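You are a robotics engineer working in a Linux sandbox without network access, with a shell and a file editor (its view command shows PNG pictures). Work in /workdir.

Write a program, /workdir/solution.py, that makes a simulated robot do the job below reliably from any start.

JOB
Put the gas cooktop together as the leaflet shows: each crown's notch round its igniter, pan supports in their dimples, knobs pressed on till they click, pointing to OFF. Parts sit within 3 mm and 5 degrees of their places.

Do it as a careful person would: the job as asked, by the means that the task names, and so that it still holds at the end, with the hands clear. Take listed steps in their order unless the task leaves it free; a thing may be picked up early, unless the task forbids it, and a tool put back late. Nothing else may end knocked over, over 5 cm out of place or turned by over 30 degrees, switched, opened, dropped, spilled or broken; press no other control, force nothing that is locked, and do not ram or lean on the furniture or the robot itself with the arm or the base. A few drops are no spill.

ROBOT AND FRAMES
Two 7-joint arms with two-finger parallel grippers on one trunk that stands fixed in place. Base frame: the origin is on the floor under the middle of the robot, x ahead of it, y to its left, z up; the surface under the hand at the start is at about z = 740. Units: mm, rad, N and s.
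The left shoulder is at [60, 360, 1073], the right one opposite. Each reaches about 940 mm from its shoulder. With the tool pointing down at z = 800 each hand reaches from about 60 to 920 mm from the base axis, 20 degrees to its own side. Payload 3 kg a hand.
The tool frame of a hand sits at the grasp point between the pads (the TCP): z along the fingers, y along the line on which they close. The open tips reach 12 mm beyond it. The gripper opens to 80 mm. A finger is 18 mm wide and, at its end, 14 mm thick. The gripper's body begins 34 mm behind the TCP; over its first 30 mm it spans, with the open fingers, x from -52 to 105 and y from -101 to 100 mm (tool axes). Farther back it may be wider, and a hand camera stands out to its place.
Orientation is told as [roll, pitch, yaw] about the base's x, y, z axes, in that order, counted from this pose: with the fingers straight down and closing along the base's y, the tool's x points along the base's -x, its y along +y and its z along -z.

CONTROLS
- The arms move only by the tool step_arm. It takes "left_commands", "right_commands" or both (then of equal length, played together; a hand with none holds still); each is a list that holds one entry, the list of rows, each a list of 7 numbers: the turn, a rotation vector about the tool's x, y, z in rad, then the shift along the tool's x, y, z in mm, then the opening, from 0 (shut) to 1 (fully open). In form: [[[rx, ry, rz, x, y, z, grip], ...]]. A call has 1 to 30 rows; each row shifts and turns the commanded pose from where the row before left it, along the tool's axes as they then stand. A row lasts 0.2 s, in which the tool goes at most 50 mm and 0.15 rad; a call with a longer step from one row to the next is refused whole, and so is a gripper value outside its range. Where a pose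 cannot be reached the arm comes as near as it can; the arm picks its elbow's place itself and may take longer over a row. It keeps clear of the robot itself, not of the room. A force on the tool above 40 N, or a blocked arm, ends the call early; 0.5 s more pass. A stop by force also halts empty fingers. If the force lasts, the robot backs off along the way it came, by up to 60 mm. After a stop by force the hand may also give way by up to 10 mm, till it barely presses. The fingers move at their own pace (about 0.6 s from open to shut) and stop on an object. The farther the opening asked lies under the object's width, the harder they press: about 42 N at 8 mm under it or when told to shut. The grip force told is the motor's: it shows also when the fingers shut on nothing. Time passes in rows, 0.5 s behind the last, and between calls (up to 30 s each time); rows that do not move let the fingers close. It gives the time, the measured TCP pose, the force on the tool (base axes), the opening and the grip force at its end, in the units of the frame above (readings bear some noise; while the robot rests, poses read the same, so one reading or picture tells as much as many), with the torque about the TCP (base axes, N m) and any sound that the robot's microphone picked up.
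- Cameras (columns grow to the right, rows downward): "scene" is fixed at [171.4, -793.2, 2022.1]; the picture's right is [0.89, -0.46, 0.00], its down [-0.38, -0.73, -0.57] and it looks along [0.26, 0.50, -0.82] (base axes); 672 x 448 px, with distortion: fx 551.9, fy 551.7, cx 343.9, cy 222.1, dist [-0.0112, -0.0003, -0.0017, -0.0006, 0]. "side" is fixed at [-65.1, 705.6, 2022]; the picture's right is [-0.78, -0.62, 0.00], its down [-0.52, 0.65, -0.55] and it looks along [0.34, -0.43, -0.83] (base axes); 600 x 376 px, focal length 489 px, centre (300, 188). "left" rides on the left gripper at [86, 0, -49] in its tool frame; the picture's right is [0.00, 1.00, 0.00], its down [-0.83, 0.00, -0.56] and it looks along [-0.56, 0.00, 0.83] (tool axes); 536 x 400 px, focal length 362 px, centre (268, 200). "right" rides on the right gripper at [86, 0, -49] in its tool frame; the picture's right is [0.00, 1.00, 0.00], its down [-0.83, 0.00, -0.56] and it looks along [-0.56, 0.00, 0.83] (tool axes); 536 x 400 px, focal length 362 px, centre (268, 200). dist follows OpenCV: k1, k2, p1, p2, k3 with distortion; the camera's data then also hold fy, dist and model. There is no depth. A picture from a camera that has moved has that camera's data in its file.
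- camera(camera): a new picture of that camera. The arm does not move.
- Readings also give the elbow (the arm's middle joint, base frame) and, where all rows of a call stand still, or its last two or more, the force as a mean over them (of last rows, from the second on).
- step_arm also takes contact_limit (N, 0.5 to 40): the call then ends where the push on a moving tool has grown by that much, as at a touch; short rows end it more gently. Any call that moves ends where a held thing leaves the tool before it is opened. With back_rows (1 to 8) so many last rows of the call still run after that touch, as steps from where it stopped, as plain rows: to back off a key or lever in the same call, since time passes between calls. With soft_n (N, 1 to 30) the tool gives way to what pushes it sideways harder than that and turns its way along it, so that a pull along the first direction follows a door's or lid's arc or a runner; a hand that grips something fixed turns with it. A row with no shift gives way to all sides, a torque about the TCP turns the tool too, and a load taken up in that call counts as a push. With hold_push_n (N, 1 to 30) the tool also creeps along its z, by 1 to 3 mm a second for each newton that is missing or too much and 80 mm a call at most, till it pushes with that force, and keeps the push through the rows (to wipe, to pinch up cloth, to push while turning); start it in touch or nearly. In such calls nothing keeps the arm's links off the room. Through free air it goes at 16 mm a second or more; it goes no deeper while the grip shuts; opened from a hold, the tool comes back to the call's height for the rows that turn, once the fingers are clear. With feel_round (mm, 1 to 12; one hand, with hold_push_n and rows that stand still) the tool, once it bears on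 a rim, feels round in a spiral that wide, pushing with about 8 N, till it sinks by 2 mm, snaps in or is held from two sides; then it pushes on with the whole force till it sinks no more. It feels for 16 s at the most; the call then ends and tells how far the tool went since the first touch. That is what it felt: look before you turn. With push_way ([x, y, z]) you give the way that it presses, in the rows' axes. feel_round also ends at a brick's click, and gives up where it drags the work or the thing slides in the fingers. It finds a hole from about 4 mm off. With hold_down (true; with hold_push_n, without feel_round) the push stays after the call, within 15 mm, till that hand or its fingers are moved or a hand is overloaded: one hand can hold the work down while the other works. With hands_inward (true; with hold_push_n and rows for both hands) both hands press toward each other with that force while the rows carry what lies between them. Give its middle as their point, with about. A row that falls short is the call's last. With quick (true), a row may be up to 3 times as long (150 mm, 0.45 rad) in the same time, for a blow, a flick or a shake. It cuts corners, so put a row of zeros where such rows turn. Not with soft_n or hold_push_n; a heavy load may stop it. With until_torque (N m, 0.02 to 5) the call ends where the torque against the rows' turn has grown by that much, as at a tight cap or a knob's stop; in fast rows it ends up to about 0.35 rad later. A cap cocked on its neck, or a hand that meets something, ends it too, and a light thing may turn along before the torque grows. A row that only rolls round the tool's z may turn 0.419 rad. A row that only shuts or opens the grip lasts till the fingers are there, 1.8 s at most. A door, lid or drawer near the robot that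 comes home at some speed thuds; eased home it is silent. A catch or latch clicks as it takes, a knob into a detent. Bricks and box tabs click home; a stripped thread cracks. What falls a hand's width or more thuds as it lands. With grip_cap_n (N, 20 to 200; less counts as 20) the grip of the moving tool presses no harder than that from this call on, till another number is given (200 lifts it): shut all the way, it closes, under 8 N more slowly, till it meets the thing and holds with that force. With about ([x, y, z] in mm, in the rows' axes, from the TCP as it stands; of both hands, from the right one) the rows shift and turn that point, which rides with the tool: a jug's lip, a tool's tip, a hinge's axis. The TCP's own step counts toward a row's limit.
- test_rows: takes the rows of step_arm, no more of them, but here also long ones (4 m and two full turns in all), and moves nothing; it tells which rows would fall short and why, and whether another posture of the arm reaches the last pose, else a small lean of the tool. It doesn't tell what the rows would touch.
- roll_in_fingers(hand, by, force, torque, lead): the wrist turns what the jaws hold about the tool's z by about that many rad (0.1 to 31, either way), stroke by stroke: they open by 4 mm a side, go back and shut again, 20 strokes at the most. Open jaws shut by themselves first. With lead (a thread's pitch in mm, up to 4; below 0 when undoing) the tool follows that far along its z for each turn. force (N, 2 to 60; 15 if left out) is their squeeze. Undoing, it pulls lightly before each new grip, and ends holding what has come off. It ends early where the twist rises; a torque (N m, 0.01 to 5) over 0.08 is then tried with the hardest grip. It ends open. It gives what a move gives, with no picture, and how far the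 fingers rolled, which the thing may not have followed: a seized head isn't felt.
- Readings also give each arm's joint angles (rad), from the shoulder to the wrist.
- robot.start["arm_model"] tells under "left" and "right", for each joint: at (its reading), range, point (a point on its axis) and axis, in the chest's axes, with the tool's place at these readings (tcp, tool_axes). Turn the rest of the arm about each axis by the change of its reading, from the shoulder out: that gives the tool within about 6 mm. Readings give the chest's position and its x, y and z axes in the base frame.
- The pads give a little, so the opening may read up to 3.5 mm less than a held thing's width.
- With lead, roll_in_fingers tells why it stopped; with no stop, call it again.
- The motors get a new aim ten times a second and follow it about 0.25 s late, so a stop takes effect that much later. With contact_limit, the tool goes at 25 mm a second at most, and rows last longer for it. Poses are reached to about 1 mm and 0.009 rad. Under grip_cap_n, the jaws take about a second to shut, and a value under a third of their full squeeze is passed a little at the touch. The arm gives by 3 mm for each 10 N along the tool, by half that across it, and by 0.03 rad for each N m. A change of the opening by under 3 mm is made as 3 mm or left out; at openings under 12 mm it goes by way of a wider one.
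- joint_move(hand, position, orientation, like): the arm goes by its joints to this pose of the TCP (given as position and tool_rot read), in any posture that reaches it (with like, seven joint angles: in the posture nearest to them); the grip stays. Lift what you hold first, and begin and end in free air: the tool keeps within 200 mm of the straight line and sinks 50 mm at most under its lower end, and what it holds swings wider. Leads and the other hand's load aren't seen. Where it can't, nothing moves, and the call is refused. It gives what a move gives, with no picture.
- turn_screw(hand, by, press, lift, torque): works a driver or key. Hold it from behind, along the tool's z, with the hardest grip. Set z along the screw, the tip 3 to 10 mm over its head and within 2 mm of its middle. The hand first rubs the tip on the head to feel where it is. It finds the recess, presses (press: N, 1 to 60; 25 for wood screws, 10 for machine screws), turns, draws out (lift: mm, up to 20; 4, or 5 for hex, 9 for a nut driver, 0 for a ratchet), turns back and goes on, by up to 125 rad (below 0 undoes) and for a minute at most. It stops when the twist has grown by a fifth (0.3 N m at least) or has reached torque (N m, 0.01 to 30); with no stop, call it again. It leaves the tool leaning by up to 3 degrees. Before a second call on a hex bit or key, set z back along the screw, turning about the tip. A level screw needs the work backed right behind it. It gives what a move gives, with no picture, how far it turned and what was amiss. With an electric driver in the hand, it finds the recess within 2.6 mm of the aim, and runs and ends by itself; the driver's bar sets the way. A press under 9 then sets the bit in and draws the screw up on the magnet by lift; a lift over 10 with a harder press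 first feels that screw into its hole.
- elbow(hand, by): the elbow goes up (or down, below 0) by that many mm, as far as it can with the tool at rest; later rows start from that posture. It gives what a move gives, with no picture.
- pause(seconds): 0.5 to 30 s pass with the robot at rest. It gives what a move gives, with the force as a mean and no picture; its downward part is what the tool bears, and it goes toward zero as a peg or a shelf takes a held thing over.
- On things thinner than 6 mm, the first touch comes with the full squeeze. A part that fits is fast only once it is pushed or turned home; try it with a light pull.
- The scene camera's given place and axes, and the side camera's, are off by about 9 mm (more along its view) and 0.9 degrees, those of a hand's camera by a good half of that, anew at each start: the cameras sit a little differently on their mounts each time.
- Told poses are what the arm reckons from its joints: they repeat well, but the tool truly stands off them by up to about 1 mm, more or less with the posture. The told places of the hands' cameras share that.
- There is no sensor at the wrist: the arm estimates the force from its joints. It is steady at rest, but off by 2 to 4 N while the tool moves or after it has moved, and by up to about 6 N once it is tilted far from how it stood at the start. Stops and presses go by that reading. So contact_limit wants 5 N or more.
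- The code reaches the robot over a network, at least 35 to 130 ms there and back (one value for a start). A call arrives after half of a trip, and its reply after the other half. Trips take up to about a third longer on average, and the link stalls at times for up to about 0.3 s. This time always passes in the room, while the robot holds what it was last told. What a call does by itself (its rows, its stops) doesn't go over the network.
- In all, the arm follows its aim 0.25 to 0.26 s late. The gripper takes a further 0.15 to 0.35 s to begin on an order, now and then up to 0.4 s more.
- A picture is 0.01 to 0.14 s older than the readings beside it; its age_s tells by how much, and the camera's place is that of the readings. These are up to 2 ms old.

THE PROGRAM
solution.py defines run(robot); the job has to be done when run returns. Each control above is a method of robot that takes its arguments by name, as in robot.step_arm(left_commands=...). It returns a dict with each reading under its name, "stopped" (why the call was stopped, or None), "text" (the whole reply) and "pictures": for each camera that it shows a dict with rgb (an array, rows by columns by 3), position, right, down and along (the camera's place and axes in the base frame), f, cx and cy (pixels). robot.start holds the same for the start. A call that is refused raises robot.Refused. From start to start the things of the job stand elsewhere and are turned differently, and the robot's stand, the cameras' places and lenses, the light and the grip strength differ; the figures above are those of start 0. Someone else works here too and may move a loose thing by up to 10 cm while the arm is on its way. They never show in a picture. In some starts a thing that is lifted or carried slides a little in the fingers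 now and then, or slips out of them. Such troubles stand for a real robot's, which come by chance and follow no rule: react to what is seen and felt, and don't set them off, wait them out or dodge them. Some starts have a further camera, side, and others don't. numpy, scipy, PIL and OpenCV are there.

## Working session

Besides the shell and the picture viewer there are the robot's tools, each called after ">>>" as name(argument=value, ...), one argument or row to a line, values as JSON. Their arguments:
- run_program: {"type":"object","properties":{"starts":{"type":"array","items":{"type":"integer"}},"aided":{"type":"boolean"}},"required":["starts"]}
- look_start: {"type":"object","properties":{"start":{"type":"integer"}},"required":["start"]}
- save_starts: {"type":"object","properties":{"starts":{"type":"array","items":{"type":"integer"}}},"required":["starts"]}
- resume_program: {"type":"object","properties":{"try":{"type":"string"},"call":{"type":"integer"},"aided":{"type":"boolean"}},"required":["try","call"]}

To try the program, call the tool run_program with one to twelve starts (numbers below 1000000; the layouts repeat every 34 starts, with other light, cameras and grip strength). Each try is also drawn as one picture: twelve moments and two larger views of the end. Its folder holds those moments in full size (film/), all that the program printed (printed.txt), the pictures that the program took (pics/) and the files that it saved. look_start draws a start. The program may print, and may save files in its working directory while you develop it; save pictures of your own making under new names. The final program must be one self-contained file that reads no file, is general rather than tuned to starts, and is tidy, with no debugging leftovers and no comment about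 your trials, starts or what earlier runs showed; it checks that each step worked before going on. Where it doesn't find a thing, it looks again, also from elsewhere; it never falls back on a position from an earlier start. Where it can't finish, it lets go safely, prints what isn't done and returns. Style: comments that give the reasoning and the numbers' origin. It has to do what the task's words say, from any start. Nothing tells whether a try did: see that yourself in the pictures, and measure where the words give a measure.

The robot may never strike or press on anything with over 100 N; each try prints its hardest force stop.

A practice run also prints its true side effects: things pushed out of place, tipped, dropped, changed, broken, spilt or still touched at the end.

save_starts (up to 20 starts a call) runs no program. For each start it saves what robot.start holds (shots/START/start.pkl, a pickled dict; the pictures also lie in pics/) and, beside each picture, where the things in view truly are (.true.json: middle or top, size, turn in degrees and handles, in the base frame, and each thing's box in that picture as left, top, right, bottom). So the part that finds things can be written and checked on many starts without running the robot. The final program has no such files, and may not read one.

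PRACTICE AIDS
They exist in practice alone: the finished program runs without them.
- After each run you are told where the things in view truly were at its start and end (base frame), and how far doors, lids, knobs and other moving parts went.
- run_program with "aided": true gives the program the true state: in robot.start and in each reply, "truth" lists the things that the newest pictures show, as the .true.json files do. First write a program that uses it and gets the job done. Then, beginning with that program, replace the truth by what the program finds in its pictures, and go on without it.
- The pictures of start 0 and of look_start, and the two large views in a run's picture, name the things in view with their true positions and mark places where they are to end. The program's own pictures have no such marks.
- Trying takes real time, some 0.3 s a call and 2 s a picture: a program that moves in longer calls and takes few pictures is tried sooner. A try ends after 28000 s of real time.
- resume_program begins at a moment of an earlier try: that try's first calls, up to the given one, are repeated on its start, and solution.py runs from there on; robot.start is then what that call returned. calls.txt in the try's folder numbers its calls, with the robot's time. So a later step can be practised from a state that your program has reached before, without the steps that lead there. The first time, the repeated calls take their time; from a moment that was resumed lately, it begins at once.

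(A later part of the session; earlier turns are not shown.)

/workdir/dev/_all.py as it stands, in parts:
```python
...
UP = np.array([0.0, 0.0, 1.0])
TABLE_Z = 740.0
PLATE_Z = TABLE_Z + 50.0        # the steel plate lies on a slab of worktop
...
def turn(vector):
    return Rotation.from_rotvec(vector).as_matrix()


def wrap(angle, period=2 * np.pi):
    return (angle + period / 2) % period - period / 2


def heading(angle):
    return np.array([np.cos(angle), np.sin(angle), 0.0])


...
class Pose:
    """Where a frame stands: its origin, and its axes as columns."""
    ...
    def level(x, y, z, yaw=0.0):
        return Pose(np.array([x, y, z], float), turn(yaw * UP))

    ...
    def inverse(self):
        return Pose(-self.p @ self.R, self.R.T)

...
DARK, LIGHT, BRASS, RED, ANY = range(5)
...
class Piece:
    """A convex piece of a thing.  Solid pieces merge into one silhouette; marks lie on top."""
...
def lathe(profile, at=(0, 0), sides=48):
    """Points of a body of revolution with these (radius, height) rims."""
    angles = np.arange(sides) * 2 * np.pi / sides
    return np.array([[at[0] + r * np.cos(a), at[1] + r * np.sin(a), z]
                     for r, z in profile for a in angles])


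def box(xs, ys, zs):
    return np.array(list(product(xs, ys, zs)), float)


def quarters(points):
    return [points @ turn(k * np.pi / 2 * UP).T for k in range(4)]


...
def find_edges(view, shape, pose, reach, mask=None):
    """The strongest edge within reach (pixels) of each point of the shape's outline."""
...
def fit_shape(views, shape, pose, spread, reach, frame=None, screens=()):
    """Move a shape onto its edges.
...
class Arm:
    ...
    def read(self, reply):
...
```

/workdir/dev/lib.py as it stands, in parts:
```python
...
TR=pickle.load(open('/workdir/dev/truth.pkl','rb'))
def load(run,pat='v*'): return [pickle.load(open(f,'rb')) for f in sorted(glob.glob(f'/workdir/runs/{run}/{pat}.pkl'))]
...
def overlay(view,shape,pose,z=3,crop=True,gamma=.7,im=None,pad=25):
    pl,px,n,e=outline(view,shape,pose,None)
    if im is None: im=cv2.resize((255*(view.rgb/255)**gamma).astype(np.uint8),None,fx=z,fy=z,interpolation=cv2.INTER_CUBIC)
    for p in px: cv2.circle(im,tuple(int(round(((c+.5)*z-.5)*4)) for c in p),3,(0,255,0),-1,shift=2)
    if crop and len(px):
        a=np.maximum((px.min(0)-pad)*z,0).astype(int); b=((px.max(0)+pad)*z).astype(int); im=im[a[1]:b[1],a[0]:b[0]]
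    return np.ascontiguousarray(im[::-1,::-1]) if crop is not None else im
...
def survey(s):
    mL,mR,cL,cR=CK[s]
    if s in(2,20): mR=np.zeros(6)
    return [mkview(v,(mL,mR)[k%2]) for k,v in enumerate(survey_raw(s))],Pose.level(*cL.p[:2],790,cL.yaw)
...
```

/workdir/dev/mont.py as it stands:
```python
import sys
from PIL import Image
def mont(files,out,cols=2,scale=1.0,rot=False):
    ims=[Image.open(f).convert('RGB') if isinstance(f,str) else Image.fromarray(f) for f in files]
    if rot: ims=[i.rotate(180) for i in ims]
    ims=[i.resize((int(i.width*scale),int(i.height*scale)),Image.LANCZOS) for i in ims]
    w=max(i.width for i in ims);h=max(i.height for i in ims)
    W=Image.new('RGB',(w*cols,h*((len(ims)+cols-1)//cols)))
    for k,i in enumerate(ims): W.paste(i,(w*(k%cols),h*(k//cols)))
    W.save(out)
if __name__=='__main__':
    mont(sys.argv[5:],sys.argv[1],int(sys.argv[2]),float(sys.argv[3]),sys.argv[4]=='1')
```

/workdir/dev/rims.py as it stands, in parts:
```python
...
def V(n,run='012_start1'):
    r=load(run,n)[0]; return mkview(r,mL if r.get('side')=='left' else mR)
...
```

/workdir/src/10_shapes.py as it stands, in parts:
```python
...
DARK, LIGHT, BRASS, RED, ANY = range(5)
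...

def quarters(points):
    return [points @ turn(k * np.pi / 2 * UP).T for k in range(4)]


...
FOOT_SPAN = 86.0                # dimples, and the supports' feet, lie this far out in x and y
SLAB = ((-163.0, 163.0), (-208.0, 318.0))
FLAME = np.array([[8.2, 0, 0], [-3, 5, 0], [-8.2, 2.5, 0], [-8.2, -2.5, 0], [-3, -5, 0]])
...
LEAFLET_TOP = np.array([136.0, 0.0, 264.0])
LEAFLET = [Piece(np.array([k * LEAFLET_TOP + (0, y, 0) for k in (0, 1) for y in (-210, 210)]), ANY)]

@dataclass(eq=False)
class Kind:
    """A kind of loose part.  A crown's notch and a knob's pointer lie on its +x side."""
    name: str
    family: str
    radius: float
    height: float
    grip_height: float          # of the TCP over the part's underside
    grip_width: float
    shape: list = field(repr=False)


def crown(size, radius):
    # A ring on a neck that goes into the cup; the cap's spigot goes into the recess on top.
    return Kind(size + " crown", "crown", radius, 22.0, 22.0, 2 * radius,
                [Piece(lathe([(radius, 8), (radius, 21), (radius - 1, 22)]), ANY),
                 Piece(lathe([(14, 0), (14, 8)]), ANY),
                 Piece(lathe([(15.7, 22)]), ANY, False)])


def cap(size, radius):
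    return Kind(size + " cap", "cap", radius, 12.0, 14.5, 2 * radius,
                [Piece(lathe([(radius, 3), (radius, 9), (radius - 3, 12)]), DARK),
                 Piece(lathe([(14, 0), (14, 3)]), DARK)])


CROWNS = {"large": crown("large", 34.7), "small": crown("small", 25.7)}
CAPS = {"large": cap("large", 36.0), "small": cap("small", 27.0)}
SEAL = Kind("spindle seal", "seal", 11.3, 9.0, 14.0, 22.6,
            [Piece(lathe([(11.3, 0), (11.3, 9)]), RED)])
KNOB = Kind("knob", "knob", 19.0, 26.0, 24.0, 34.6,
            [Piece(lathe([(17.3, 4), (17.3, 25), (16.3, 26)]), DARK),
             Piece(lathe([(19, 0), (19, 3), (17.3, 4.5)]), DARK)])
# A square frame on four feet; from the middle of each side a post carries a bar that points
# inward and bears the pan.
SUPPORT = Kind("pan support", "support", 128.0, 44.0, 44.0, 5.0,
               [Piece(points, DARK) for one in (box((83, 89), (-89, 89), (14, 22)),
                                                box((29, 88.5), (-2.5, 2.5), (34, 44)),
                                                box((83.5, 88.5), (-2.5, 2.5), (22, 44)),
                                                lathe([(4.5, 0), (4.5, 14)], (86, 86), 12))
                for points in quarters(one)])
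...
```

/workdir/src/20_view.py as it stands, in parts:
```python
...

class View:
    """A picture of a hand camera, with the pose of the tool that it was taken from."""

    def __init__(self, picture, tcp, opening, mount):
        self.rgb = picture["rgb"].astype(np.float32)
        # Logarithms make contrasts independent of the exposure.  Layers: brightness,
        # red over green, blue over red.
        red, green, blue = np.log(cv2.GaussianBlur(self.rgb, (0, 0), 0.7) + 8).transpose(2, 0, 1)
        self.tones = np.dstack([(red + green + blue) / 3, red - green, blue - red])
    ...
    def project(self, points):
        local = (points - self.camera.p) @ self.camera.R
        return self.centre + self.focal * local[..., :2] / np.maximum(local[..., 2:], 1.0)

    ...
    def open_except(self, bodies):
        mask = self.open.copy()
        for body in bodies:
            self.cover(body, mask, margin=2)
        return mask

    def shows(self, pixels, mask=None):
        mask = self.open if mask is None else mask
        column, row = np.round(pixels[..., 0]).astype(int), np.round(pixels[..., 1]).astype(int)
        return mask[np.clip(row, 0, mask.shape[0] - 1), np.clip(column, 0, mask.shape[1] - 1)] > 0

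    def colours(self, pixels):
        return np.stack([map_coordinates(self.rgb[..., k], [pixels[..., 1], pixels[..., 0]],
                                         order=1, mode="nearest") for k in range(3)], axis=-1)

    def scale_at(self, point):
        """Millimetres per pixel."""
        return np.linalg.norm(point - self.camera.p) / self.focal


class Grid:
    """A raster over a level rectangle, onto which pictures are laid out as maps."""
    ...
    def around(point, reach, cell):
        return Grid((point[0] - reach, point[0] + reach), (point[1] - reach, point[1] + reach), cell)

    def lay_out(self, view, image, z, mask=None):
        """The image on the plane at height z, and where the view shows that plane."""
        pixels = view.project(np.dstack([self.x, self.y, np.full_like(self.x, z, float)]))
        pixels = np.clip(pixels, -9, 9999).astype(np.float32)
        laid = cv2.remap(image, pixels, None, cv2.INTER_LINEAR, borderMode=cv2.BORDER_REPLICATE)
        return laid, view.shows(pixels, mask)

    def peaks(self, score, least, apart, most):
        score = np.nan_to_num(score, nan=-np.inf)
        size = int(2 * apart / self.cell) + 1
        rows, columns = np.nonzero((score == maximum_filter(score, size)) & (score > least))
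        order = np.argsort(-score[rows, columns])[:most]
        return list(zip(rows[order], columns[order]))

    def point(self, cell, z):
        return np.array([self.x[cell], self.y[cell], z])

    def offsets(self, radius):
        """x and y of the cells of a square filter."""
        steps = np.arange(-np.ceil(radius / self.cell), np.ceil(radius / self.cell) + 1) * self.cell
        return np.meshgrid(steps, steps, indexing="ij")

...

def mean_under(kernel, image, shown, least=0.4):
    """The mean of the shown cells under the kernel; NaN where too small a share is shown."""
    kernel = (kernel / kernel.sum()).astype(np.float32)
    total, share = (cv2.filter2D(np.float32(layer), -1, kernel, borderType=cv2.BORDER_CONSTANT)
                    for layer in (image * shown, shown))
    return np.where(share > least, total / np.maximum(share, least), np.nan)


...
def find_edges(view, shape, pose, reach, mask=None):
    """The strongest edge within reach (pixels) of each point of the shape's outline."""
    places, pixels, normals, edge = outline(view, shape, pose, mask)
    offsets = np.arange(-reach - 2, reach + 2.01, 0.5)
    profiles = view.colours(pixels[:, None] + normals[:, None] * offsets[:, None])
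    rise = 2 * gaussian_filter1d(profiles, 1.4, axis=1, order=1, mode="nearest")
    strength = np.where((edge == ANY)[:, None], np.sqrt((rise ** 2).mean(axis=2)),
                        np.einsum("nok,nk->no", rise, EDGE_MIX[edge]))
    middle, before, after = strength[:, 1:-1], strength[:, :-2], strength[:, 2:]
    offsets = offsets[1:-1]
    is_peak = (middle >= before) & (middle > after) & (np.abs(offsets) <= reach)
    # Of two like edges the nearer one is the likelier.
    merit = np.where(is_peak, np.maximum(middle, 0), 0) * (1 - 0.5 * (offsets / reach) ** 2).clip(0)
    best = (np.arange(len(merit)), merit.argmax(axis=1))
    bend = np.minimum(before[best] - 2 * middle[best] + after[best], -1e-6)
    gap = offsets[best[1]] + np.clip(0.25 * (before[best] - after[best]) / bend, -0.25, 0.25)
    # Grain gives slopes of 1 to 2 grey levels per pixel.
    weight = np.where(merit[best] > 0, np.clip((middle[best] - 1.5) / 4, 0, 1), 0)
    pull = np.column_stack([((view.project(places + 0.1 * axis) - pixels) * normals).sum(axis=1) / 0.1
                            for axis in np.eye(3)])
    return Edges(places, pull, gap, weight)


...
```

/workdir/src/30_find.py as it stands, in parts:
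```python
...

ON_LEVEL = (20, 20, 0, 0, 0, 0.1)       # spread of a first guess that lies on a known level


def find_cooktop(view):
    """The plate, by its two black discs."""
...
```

View /workdir/v/a.png

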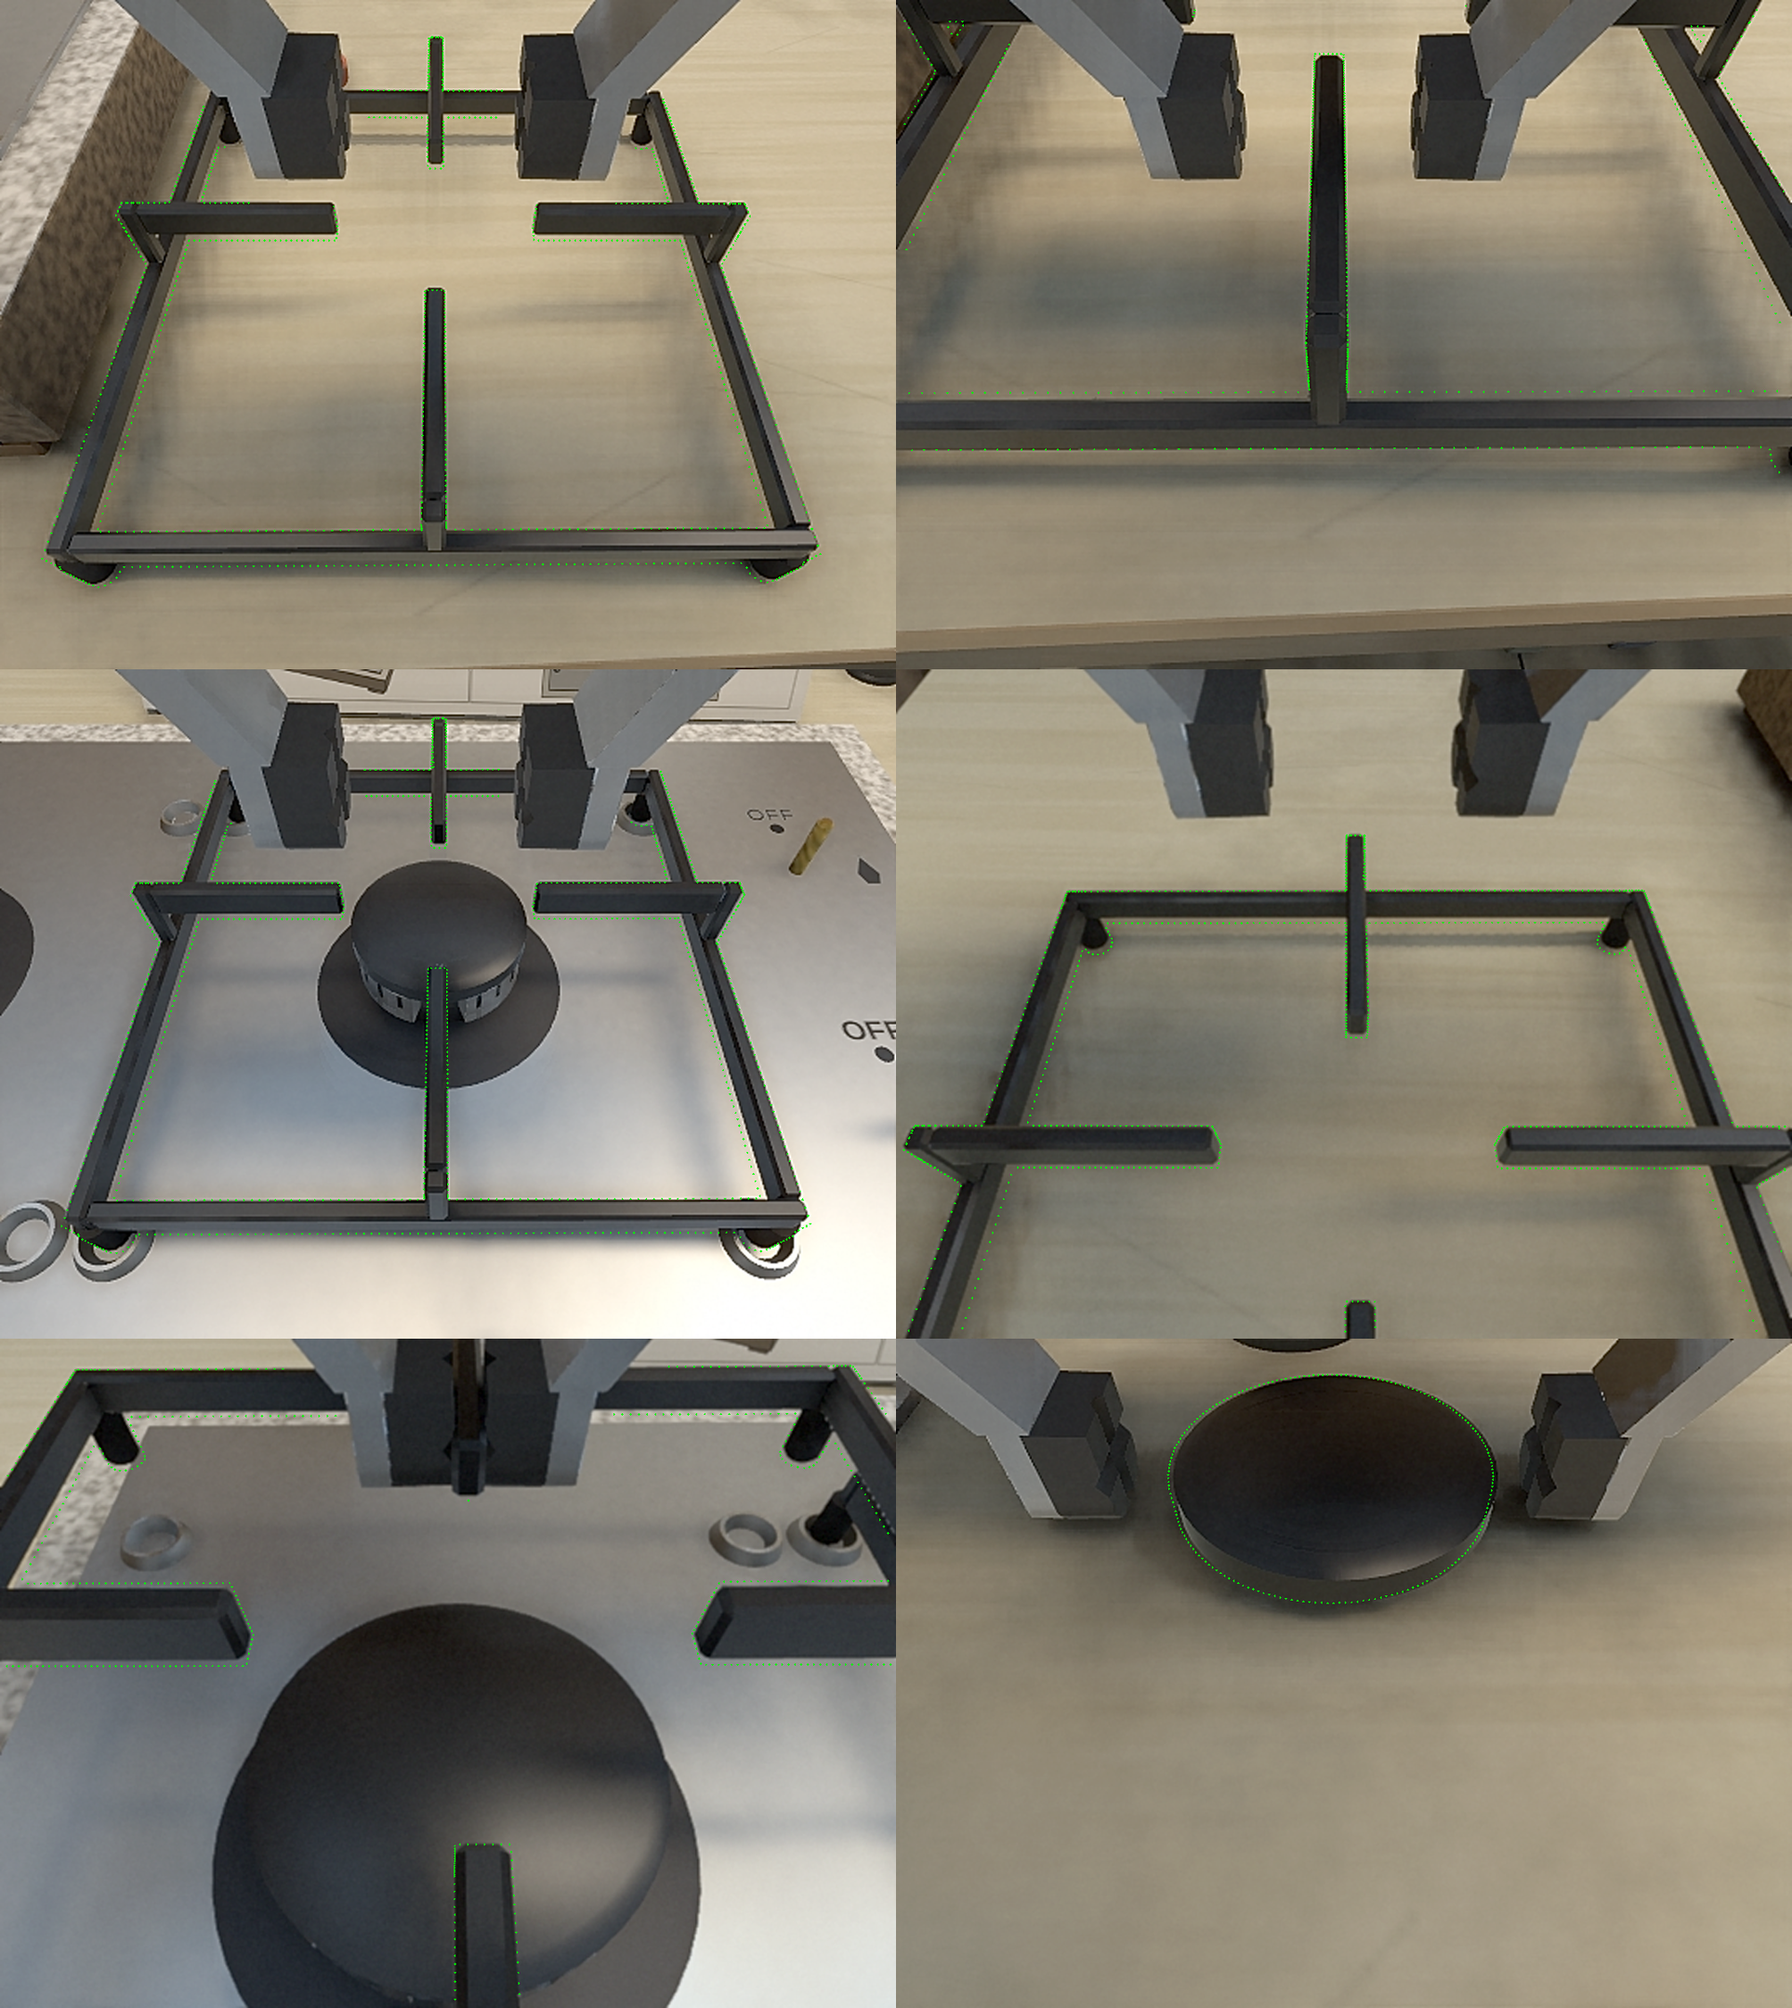

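```bash
cd /workdir && cat > /tmp/a.py <<'E'
import sys; sys.path.insert(0,'/workdir/dev')
from rims import *
def bar(xs,ys,zs,c):
    b=np.array([xs,ys,zs],float); inn=b+(c,-c)
    return np.vstack([box(*[b[i] if i==k else inn[i] for i in range(3)]) for k in range(3)])
def sh(q):
    wf,f0,f1,w,z0,z1,rin,c,fr,fz,wp=q
    return [Piece(p,DARK) for one in (bar((86-wf,86+wf),(-86-wf,86+wf),(f0,f1),c),bar((rin,87),(-w,w),(z0,z1),c),bar((86-wp,86+wp),(-w,w),(f1-3,z1),c),lathe([(fr-1.5,fz),(fr,fz+1.5),(fr,f0+1)],(86,86),12)) for p in quarters(one)]
obs=[(V(n),Pose.level(*p)) for n,p in [('f0',(442,-349,740,np.radians(-1.7))),('f1',(442,-349,740,np.radians(-1.7))),('f7',(555.6,-35.2,790,0)),('e0',(490,450,740,np.radians(1.6))),('e1',(490,450,740,np.radians(1.6))),('e7',(555.6,159.8,790,0)),('e3',(556,158.4,818.5,0))]]
def score(q,refit=False):
    global obs
    s=sh(q); t=0
    if refit:
        fs=[fit_shape([v],s,p,(.3,.3,.1,.002,.002,.003),2) for v,p in obs]; obs=[(v,f.pose) for (v,_),f in zip(obs,fs)]; print([(f.pose.p.round(1).tolist(),round(f.match,2)) for f in fs])
    for v,p in obs:
        e=find_edges(v,s,p,5); t+=np.mean(e.weight/(1+e.gap**2))
    return t/len(obs)
q=np.array([3,15,22,2.5,35,44,29,1,4,0,2.5])
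for rnd,st in enumerate([.6,.4,.25,.25]):
    best=score(q,True)
    for k in range(len(q)):
        for d in (st,-st):
            while True:
                q2=q.copy(); q2[k]+=d; s2=score(q2)
                if s2>best+1e-3: q,best=q2,s2
                else: break
    print(q.round(2),round(best,3))
score(q,True)
E
time python /tmp/a.py
```

```text
[([442.6, -349.2, 740.0], np.float64(0.83)), ([443.0, -349.2, 739.8], np.float64(0.77)), ([556.8, -35.1, 790.1], np.float64(0.76)), ([489.7, 450.1, 739.6], np.float64(0.96)), ([489.9, 450.2, 739.9], np.float64(0.57)), ([556.0, 160.0, 789.6], np.float64(0.89)), ([556.3, 158.5, 818.4], np.float64(0.52))]
[ 3.  15.  22.   2.5 34.4 44.  28.4  1.   4.   0.   2.5] 0.791
[([442.7, -349.3, 740.1], np.float64(0.87)), ([443.2, -349.1, 739.6], np.float64(0.8)), ([556.9, -35.1, 790.2], np.float64(0.8)), ([489.8, 450.1, 739.4], np.float64(0.99)), ([489.9, 450.2, 739.9], np.float64(0.82)), ([556.1, 160.0, 789.5], np.float64(0.91)), ([556.1, 158.5, 818.5], np.float64(0.79))]
[ 3.  14.6 22.   2.5 34.4 44.  28.4  1.   4.4  0.   2.5] 0.815
[([442.7, -349.3, 740.2], np.float64(0.89)), ([443.3, -349.0, 739.6], np.float64(0.85)), ([556.9, -35.1, 790.3], np.float64(0.86)), ([489.8, 450.1, 739.5], np.float64(0.99)), ([489.9, 450.2, 739.9], np.float64(0.85)), ([556.2, 160.0, 789.6], np.float64(0.91)), ([556.1, 158.5, 818.5], np.float64(0.88))]
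[ 3.  14.6 22.   2.5 34.4 44.  28.4  1.   4.4  0.   2.5] 0.836
[([442.7, -349.3, 740.3], np.float64(0.89)), ([443.3, -349.0, 739.6], np.float64(0.85)), ([556.9, -35.1, 790.4], np.float64(0.86)), ([489.8, 450.1, 739.6], np.float64(0.99)), ([489.9, 450.2, 739.9], np.float64(0.85)), ([556.2, 160.0, 789.6], np.float64(0.91)), ([556.1, 158.5, 818.5], np.float64(0.88))]
[ 3.  14.6 22.   2.5 34.4 44.  28.4  1.   4.4  0.   2.5] 0.838
[([442.7, -349.3, 740.3], np.float64(0.89)), ([443.3, -349.0, 739.6], np.float64(0.85)), ([556.9, -35.1, 790.4], np.float64(0.86)), ([489.8, 450.1, 739.6], np.float64(0.98)), ([489.9, 450.2, 739.9], np.float64(0.84)), ([556.1, 160.0, 789.6], np.float64(0.91)), ([556.0, 158.5, 818.5], np.float64(0.89))]
real	0m7.541s
user	0m7.707s
sys	0m0.024s
```

```bash
cd /workdir && python - <<'E'
s=open('/workdir/src/10_shapes.py').read()
a=s.index('@dataclass(eq=False)\nclass Kind')
s=s[:a]+'''@dataclass(eq=False)
class Kind:
    """A kind of loose part.  A crown's notch and a knob's pointer lie on its +x side."""
    name: str
    family: str
    radius: float
    height: float
    top_radius: float
    grip_width: float
    grip_height: float          # of the TCP over the underside, with the tool upright
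    seat_height: float          # of the underside over the plate, when the part is home
    shape: list
    mark: np.ndarray = None     # three sides of the notch or the pointer, on the top

    @property
    def marked_shape(self):
        if self.mark is None:
            return self.shape
        return self.shape + [Piece(self.mark, LIGHT if self.family == "knob" else ANY, False)]


def crown(size, radius, notch_radius, notch_angle):
    # A ring on a neck that goes into the cup; the cap's spigot goes into the recess on top.
    top = radius - 1
    notch = [r * heading(side * notch_angle) + 22 * UP
             for r, side in ((top, 1), (notch_radius, 1), (notch_radius, -1), (top, -1))]
    return Kind(size + " crown", "crown", radius, 22.0, top, 2 * radius - 1, 22.0, 3.0,
                [Piece(lathe([(radius, 8.5), (radius, 21), (top, 22)]), ANY),
                 Piece(lathe([(14, 0), (14, 8.5)]), ANY),
                 Piece(lathe([(16.2, 22)]), ANY, False),
                 Piece(lathe([(9, 17)]), ANY, False)], np.array(notch))


def cap(size, radius):
    # A slightly domed disc on a spigot.
    return Kind(size + " cap", "cap", radius, 10.0, radius, 2 * radius - 1, 15.0, 20.0,
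                [Piece(lathe([(radius, 5), (radius, 10), (radius - 3, 11)]), DARK),
                 Piece(lathe([(14, 0), (14, 5)]), DARK)])


CROWNS = {"large": crown("large", 35.0, 26.0, 0.24), "small": crown("small", 26.0, 19.6, 0.32)}
CAPS = {"large": cap("large", 36.0), "small": cap("small", 27.0)}
SEAL = Kind("spindle seal", "seal", 11.9, 9.0, 11.4, 22.0, 14.0, 0.0,
            [Piece(lathe([(11.9, 0.2), (11.9, 8), (10.9, 9)]), RED)])
KNOB = Kind("knob", "knob", 19.0, 26.0, 16.4, 33.5, 24.0, 2.0,
            [Piece(lathe([(17, 4), (17, 24.8), (15.8, 26)]), DARK),
             Piece(lathe([(18.9, 0), (18.9, 3.2), (17, 4.5)]), DARK)],
            np.array([[15.6, 1.8, 26.3], [2, 1.8, 26.3], [2, -1.8, 26.3], [15.6, -1.8, 26.3]]))
# A square frame on four feet; from the middle of each side a post carries a bar that points
# inward and bears the pan.
SUPPORT = Kind("pan support", "support", 128.0, 44.0, 86.0, 4.7, 44.0, 0.0,
               [Piece(points, DARK) for one in (bar((83, 89), (-89, 89), (14.6, 22)),
                                                bar((28.4, 87), (-2.5, 2.5), (34.4, 44)),
                                                bar((83.5, 88.5), (-2.5, 2.5), (19, 44)),
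                                                lathe([(3, 0), (4.4, 1.5), (4.4, 15.5)], (86, 86), 12))
                for points in quarters(one)])
ROUND_KINDS = [*CROWNS.values(), *CAPS.values(), SEAL, KNOB]


'''
s=s.replace('''def quarters(points):''','''def bar(*spans):
    """Corners of a box whose edges are bevelled by 1 mm."""
    return np.vstack([box(*[np.add(span, (0, 0) if axis == face else (1, -1))
                            for axis, span in enumerate(spans)]) for face in range(3)])


def quarters(points):''')
s=s.replace("SLAB = ((-163.0, 163.0), (-208.0, 318.0))","SLAB = ((-163.0, 163.0), (-208.0, 318.0), (-50.0, -1.0))\nTABLE = ((-255.0, 595.0), (-630.0, 670.0))")
open('/workdir/src/10_shapes.py','w').write(s)
s=open('/workdir/src/20_view.py').read()
s=s.replace('''    def colours(self, pixels):
        return np.stack([map_coordinates(self.rgb[..., k], [pixels[..., 1], pixels[..., 0]],
                                         order=1, mode="nearest") for k in range(3)], axis=-1)
''','''    def tones_at(self, points, mask=None):
        """The tones where these points show, NaN where they don't."""
        pixels = self.project(points)
        return np.where(self.shows(pixels, mask)[..., None], sample(self.tones, pixels), np.nan)
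''')
s=s.replace("view.colours(pixels[:, None]","sample(view.rgb, pixels[:, None]")
s=s.replace('''class View:''','''def sample(image, pixels):
    return np.stack([map_coordinates(layer, [pixels[..., 1], pixels[..., 0]], order=1, mode="nearest")
                     for layer in image.transpose(2, 0, 1)], axis=-1)


class View:''')
s=s.replace('''def mean_under(kernel, image, shown, least=0.4):
    """The mean of the shown cells under the kernel; NaN where too small a share is shown."""
    kernel = (kernel / kernel.sum()).astype(np.float32)
    total, share = (cv2.filter2D(np.float32(layer), -1, kernel, borderType=cv2.BORDER_CONSTANT)
                    for layer in (image * shown, shown))
    return np.where(share > least, total / np.maximum(share, least), np.nan)
''','''def mean_under(kernel, image, shown):
    """The weighted mean of the shown cells under the kernel; NaN where most of it isn't shown."""
    kernel = np.float32(kernel / np.abs(kernel).sum())
    total, share = (cv2.filter2D(np.float32(layer), -1, weights, borderType=cv2.BORDER_CONSTANT)
                    for layer, weights in ((image * shown, kernel), (shown, np.abs(kernel))))
    return np.where(share > 0.45, total / np.maximum(share, 0.45), np.nan)
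''')
open('/workdir/src/20_view.py','w').write(s)
s=open('/workdir/src/30_find.py').read()
s=s.replace("ON_LEVEL = (20, 20, 0, 0, 0, 0.1)       # spread of a first guess that lies on a known level\n\n\n","")
s+='''def find_leaflet(views, cooktop):
    """The board behind the cooktop, by trying where its rim has white inside and wood outside."""
    slope = LEAFLET_TOP / np.linalg.norm(LEAFLET_TOP)
    rim = [((0, y, 0), slope) for y in np.linspace(-195, 195, 12)]
    rim += [(k * LEAFLET_TOP + (0, 210 * side, 0), (0, -side, 0))
            for k in np.linspace(0.06, 0.9, 8) for side in (1, -1)]
    places, inward = (np.array(column, float) for column in zip(*rim))
    grid = Grid((170, 400), (-250, 400), 9.0)
    feet = cooktop(np.dstack([grid.x, grid.y, np.full_like(grid.x, TABLE_Z - PLATE_Z)]))
    screens = [cooktop(box(*SLAB))]
    masks = [view.open_except(screens) for view in views]
    guesses = []
    for yaw in cooktop.yaw + np.radians(np.arange(-36, 37, 4)):
        turned, score = turn(yaw * UP).T, 0
        for view, mask in zip(views, masks):
            inside, outside = (view.tones_at(feet[:, :, None] + (places + depth * inward) @ turned, mask)
                               for depth in (9, -9))
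            # Paper is about 0.27 bluer than the table.
            score = score + np.nansum(np.clip((inside - outside)[..., 2], -0.25, 0.25), axis=2)
        cell = np.unravel_index(score.argmax(), score.shape)
        guesses.append((score[cell], Pose.level(*feet[cell], yaw)))
    score, pose = max(guesses, key=lambda guess: guess[0])
    fit = fit_shape(views, LEAFLET, pose, (10, 10, 0, 0, 0, 0.05), 8, screens=screens)
    return fit if score > 3 and fit.match > 0.3 else None


@dataclass(eq=False)
class Part:
    """A part as it was last seen."""
    kind: Kind
    pose: Pose
    match: float = 1.0


def has_colour(view, kind, pose, mask):
    """Whether the part stands out from what is round it as its kind does.

    Against the table a cap or knob is darker by about 1, a seal redder by 0.6, and a crown is
    neither; glare lightens the black parts' tops in places.
    """
    top = lathe([(share * kind.top_radius, kind.height) for share in (0.7, 0.85)], sides=24)
    inside = view.tones_at(pose(top), mask)
    outside = view.tones_at(pose(lathe([(kind.radius + 7, kind.height / 2)])), mask)
    if np.isnan(inside).all() or np.isnan(outside).all():
        return False
    dark, red, _ = np.nanpercentile(inside, 30, axis=0) - np.nanmedian(outside, axis=0)
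    if kind.family == "seal":
        return red > 0.25
    return red < 0.15 and (dark > -0.55 if kind.family == "crown" else dark < -0.3)


def find_round(view, kind, grid, level, screens):
    """Parts of a round kind that stand at this level, by the circle of their top."""
    mask = view.open_except(screens)
    laid, shown = grid.lay_out(view, view.tones, level + kind.height, mask)
    along_x, along_y = np.gradient(laid, axis=(0, 1))
    # Twice the edges' angle, as a complex number; the wood's grain stays under 0.025 a cell.
    doubled = ((along_x + 1j * along_y) ** 2).sum(axis=2)
    doubled /= (along_x ** 2 + along_y ** 2).sum(axis=2) + 0.025 ** 2
    x, y = grid.offsets(kind.top_radius + grid.cell)
    ring = grid.ring(kind.top_radius - grid.cell, kind.top_radius + grid.cell) * np.exp(2j * np.arctan2(y, x))
    score = mean_under(ring.real, doubled.real, shown) + mean_under(ring.imag, doubled.imag, shown)
    found = []
    for cell in grid.peaks(score, 0.45, kind.radius, 10):
        pose = Pose.level(*grid.point(cell, level))
        if has_colour(view, kind, pose, mask):
            fit = fit_shape([view], kind.shape, pose, (5, 5, 1, 0, 0, 0), 4, screens=screens)
            if fit.match > 0.5 and fit.count > 20:
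                found.append(Part(kind, fit.pose, fit.match))
    return found


def find_supports(view, grid, level, screens):
    """Pan supports at this level, by the thin dark square of their frame."""
    laid, shown = grid.lay_out(view, view.tones[..., 0], level + 18, view.open_except(screens))
    thin = np.minimum(cv2.morphologyEx(laid, cv2.MORPH_BLACKHAT, np.uint8(grid.ring(0, 12))), 0.6)
    x, y = grid.offsets(SUPPORT.radius)
    yaws = np.radians(np.arange(0, 90, 3))
    scores = []
    for yaw in yaws:
        out = np.maximum(np.abs(x * np.cos(yaw) + y * np.sin(yaw)), np.abs(y * np.cos(yaw) - x * np.sin(yaw)))
        scores.append(mean_under(np.abs(out - FOOT_SPAN) < 3, thin, shown))
    scores = np.nan_to_num(scores)
    found = []
    for cell in grid.peaks(scores.max(axis=0), 0.25, 80, 4):
        pose = Pose.level(*grid.point(cell, level), yaws[scores[:, cell[0], cell[1]].argmax()])
        fit = fit_shape([view], SUPPORT.shape, pose, (5, 5, 1, 0, 0, 0.05), 5, screens=screens)
        if fit.match > 0.5 and fit.count > 150:
            found.append(Part(SUPPORT, fit.pose, fit.match))
    return found


def find_parts(view, kinds, middle, reach, level, screens):
    cell = max(view.scale_at(np.r_[middle[:2], level]), 0.8)
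    found = []
    for kind in kinds:
        if kind is SUPPORT:
            found += find_supports(view, Grid.around(middle, reach + kind.radius, 2.5), level, screens)
        else:
            found += find_round(view, kind, Grid.around(middle, reach + kind.radius, cell), level, screens)
    return found


def find_mark(view, kind, pose, screens=()):
    """The pose turned so that the notch or pointer lies where it shows, and how clearly it does.

    Clarity is the best turn's contrast over that of the best one elsewhere.
    """
    mask = view.open_except(screens)
    step = max(0.7, view.scale_at(pose.p))
    yaws = np.radians(np.arange(0, 360, 2))
    contrasts = []
    for start, end in zip(kind.mark, kind.mark[1:]):
        side = np.linspace(start, end, 9)[1:-1]
        across = np.cross(end - start, UP) * step / np.linalg.norm(end - start)
        one, other = (view.tones_at(pose(points @ turn(yaws[:, None] * UP).transpose(0, 2, 1)), mask)
                      for points in (side + across, side - across))
        contrasts.append(np.nan_to_num(np.linalg.norm(one - other, axis=2)).mean(axis=1))
    # All three sides have to show.
    score = np.prod(np.add(contrasts, 0.02), axis=0) ** (1 / 3)
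    yaw = yaws[score.argmax()]
    return pose * Pose.level(0, 0, 0, yaw), score.max() / score[np.abs(wrap(yaws - yaw)) > 0.7].max()


'''
open('/workdir/src/30_find.py','w').write(s)
E
cat > /tmp/a.py <<'E'
import sys; sys.path.insert(0,'/workdir/dev')
from lib import *
LF={}
for s in range(34):
    vs,ck=survey(s); t=time.time()
    f=find_leaflet([vs[k] for k in (2,3,4,5)],ck); t=time.time()-t
    L=[x for x in TR[s] if x['name']=='leaflet']
    LF[s]=f.pose if f else None
    if not f: print(s,None); continue
    print(s,'%.2f %.1fs'%(f.match,t),ck.inverse()(f.pose.p).round(),round(np.degrees(f.pose.yaw),1),[(f.pose.inverse()(x['centre']).round(1)[:2],round(x['yaw']+90-np.degrees(f.pose.yaw),1)) for x in L])
pickle.dump(LF,open('/workdir/dev/lf.pkl','wb'))
E
python /tmp/a.py | sed 's/np.float64//;s/array//'
```

```text
0 0.55 1.3s [282.   3. -50.] 3.7 [(([83.9, -1.6]), (0.3))]
1 0.69 1.2s [249.  -9. -50.] -2.1 [(([ 96.2, -10.1]), (0.1))]
2 0.56 1.2s [193.  62. -50.] -3.3 [(([94.6, -4.9]), (0.3))]
3 0.63 1.2s [227.  53. -50.] 11.4 [(([90.9, -3.5]), (0.6))]
4 0.53 1.4s [247. 107. -50.] -7.2 [(([94.8,  3.8]), (0.2))]
5 0.44 1.2s [260.  86. -50.] -4.6 [(([90.6,  0.1]), (-1.4))]
6 0.56 1.3s [261. 115. -50.] -18.9 [(([93.3,  3.9]), (0.9))]
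7 0.69 1.3s [241.  71. -50.] 12.9 [(([94.6,  0.5]), (-0.9))]
8 0.66 1.3s [234. 133. -50.] -15.4 [(([94.4, -1.4]), (0.4))]
9 0.58 1.2s [228. 109. -50.] -12.5 [(([97. , -0.2]), (0.5))]
10 0.47 1.2s [257.  28. -50.] -4.2 [(([88.6, -5.1]), (-1.8))]
11 0.39 1.3s [189.  82. -50.] -4.4 [(([90.7,  2. ]), (1.4))]
12 0.85 1.3s [270.   0. -50.] 9.3 []
13 0.41 1.3s [225.  80. -50.] -5.2 [(([94. ,  6.5]), (-1.8))]
14 0.49 1.2s [212.  15. -50.] -0.6 [(([93.9, -0. ]), (-1.4))]
15 0.48 1.3s [271.  92. -50.] 12.6 [(([96.1, -3. ]), (0.4))]
16 0.53 1.3s [235.  83. -50.] 0.4 [(([88.5, -0.5]), (-0.4))]
17 0.56 1.2s [279.  94. -50.] -17.6 [(([92.5,  1.8]), (-0.4))]
18 0.66 1.2s [256.  57. -50.] -3.8 [(([94.4, -5.2]), (-0.2))]
19 0.59 1.4s [259. 144. -50.] -5.9 [(([91., -1.]), (-0.1))]
20 0.61 1.3s [279.  39. -50.] 3.4 [(([87. , -1.9]), (-0.4))]
21 0.39 1.3s [280.  85. -50.] -0.7 [(([87.5,  0.9]), (-1.3))]
22 0.57 1.3s [274. 122. -50.] -7.0 [(([86.6,  0.6]), (-0.0))]
23 0.51 1.5s [210.  80. -50.] -11.9 [(([91.8,  4.6]), (-0.1))]
24 0.72 1.2s [269.  61. -50.] 7.4 []
25 0.55 1.3s [252. 131. -50.] -1.3 [(([93.2, -6.1]), (0.3))]
26 0.50 1.3s [227. 104. -50.] -1.2 [(([97.4,  0.6]), (-0.8))]
27 0.54 1.3s [264. 112. -50.] -2.9 [(([94.1,  5.2]), (-0.1))]
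28 0.42 1.1s [180.  88. -50.] 0.5 [(([90.7, -1.1]), (-0.5))]
29 0.57 1.1s [233. 100. -50.] 14.8 [(([93.1,  1.3]), (0.2))]
30 0.37 1.2s [192.  47. -50.] -2.6 [(([95. , -2.3]), (-1.4))]
31 0.46 1.3s [237.  71. -50.] 11.9 [(([98.4,  3.7]), (0.1))]
32 0.55 1.2s [209.  87. -50.] -9.7 [(([88.4, -0.2]), (-0.3))]
33 0.39 1.2s [200.  19. -50.] -3.7 [(([90.7, -7.9]), (-0.3))]
```

```bash
cd /workdir && cat > /tmp/a.py <<'E'
import sys; sys.path.insert(0,'/workdir/dev')
from lib import *
LF=pickle.load(open('/workdir/dev/lf.pkl','rb'))
ims=[]
for s in (0,21,33):
    vs,ck=survey(s)
    for k in (2,5): ims.append(overlay(vs[k],LEAFLET,LF[s],2,crop=False))
mont(ims,'/workdir/v/a.png',2,.8)
E
python /tmp/a.py
```

```text
(no output)
```

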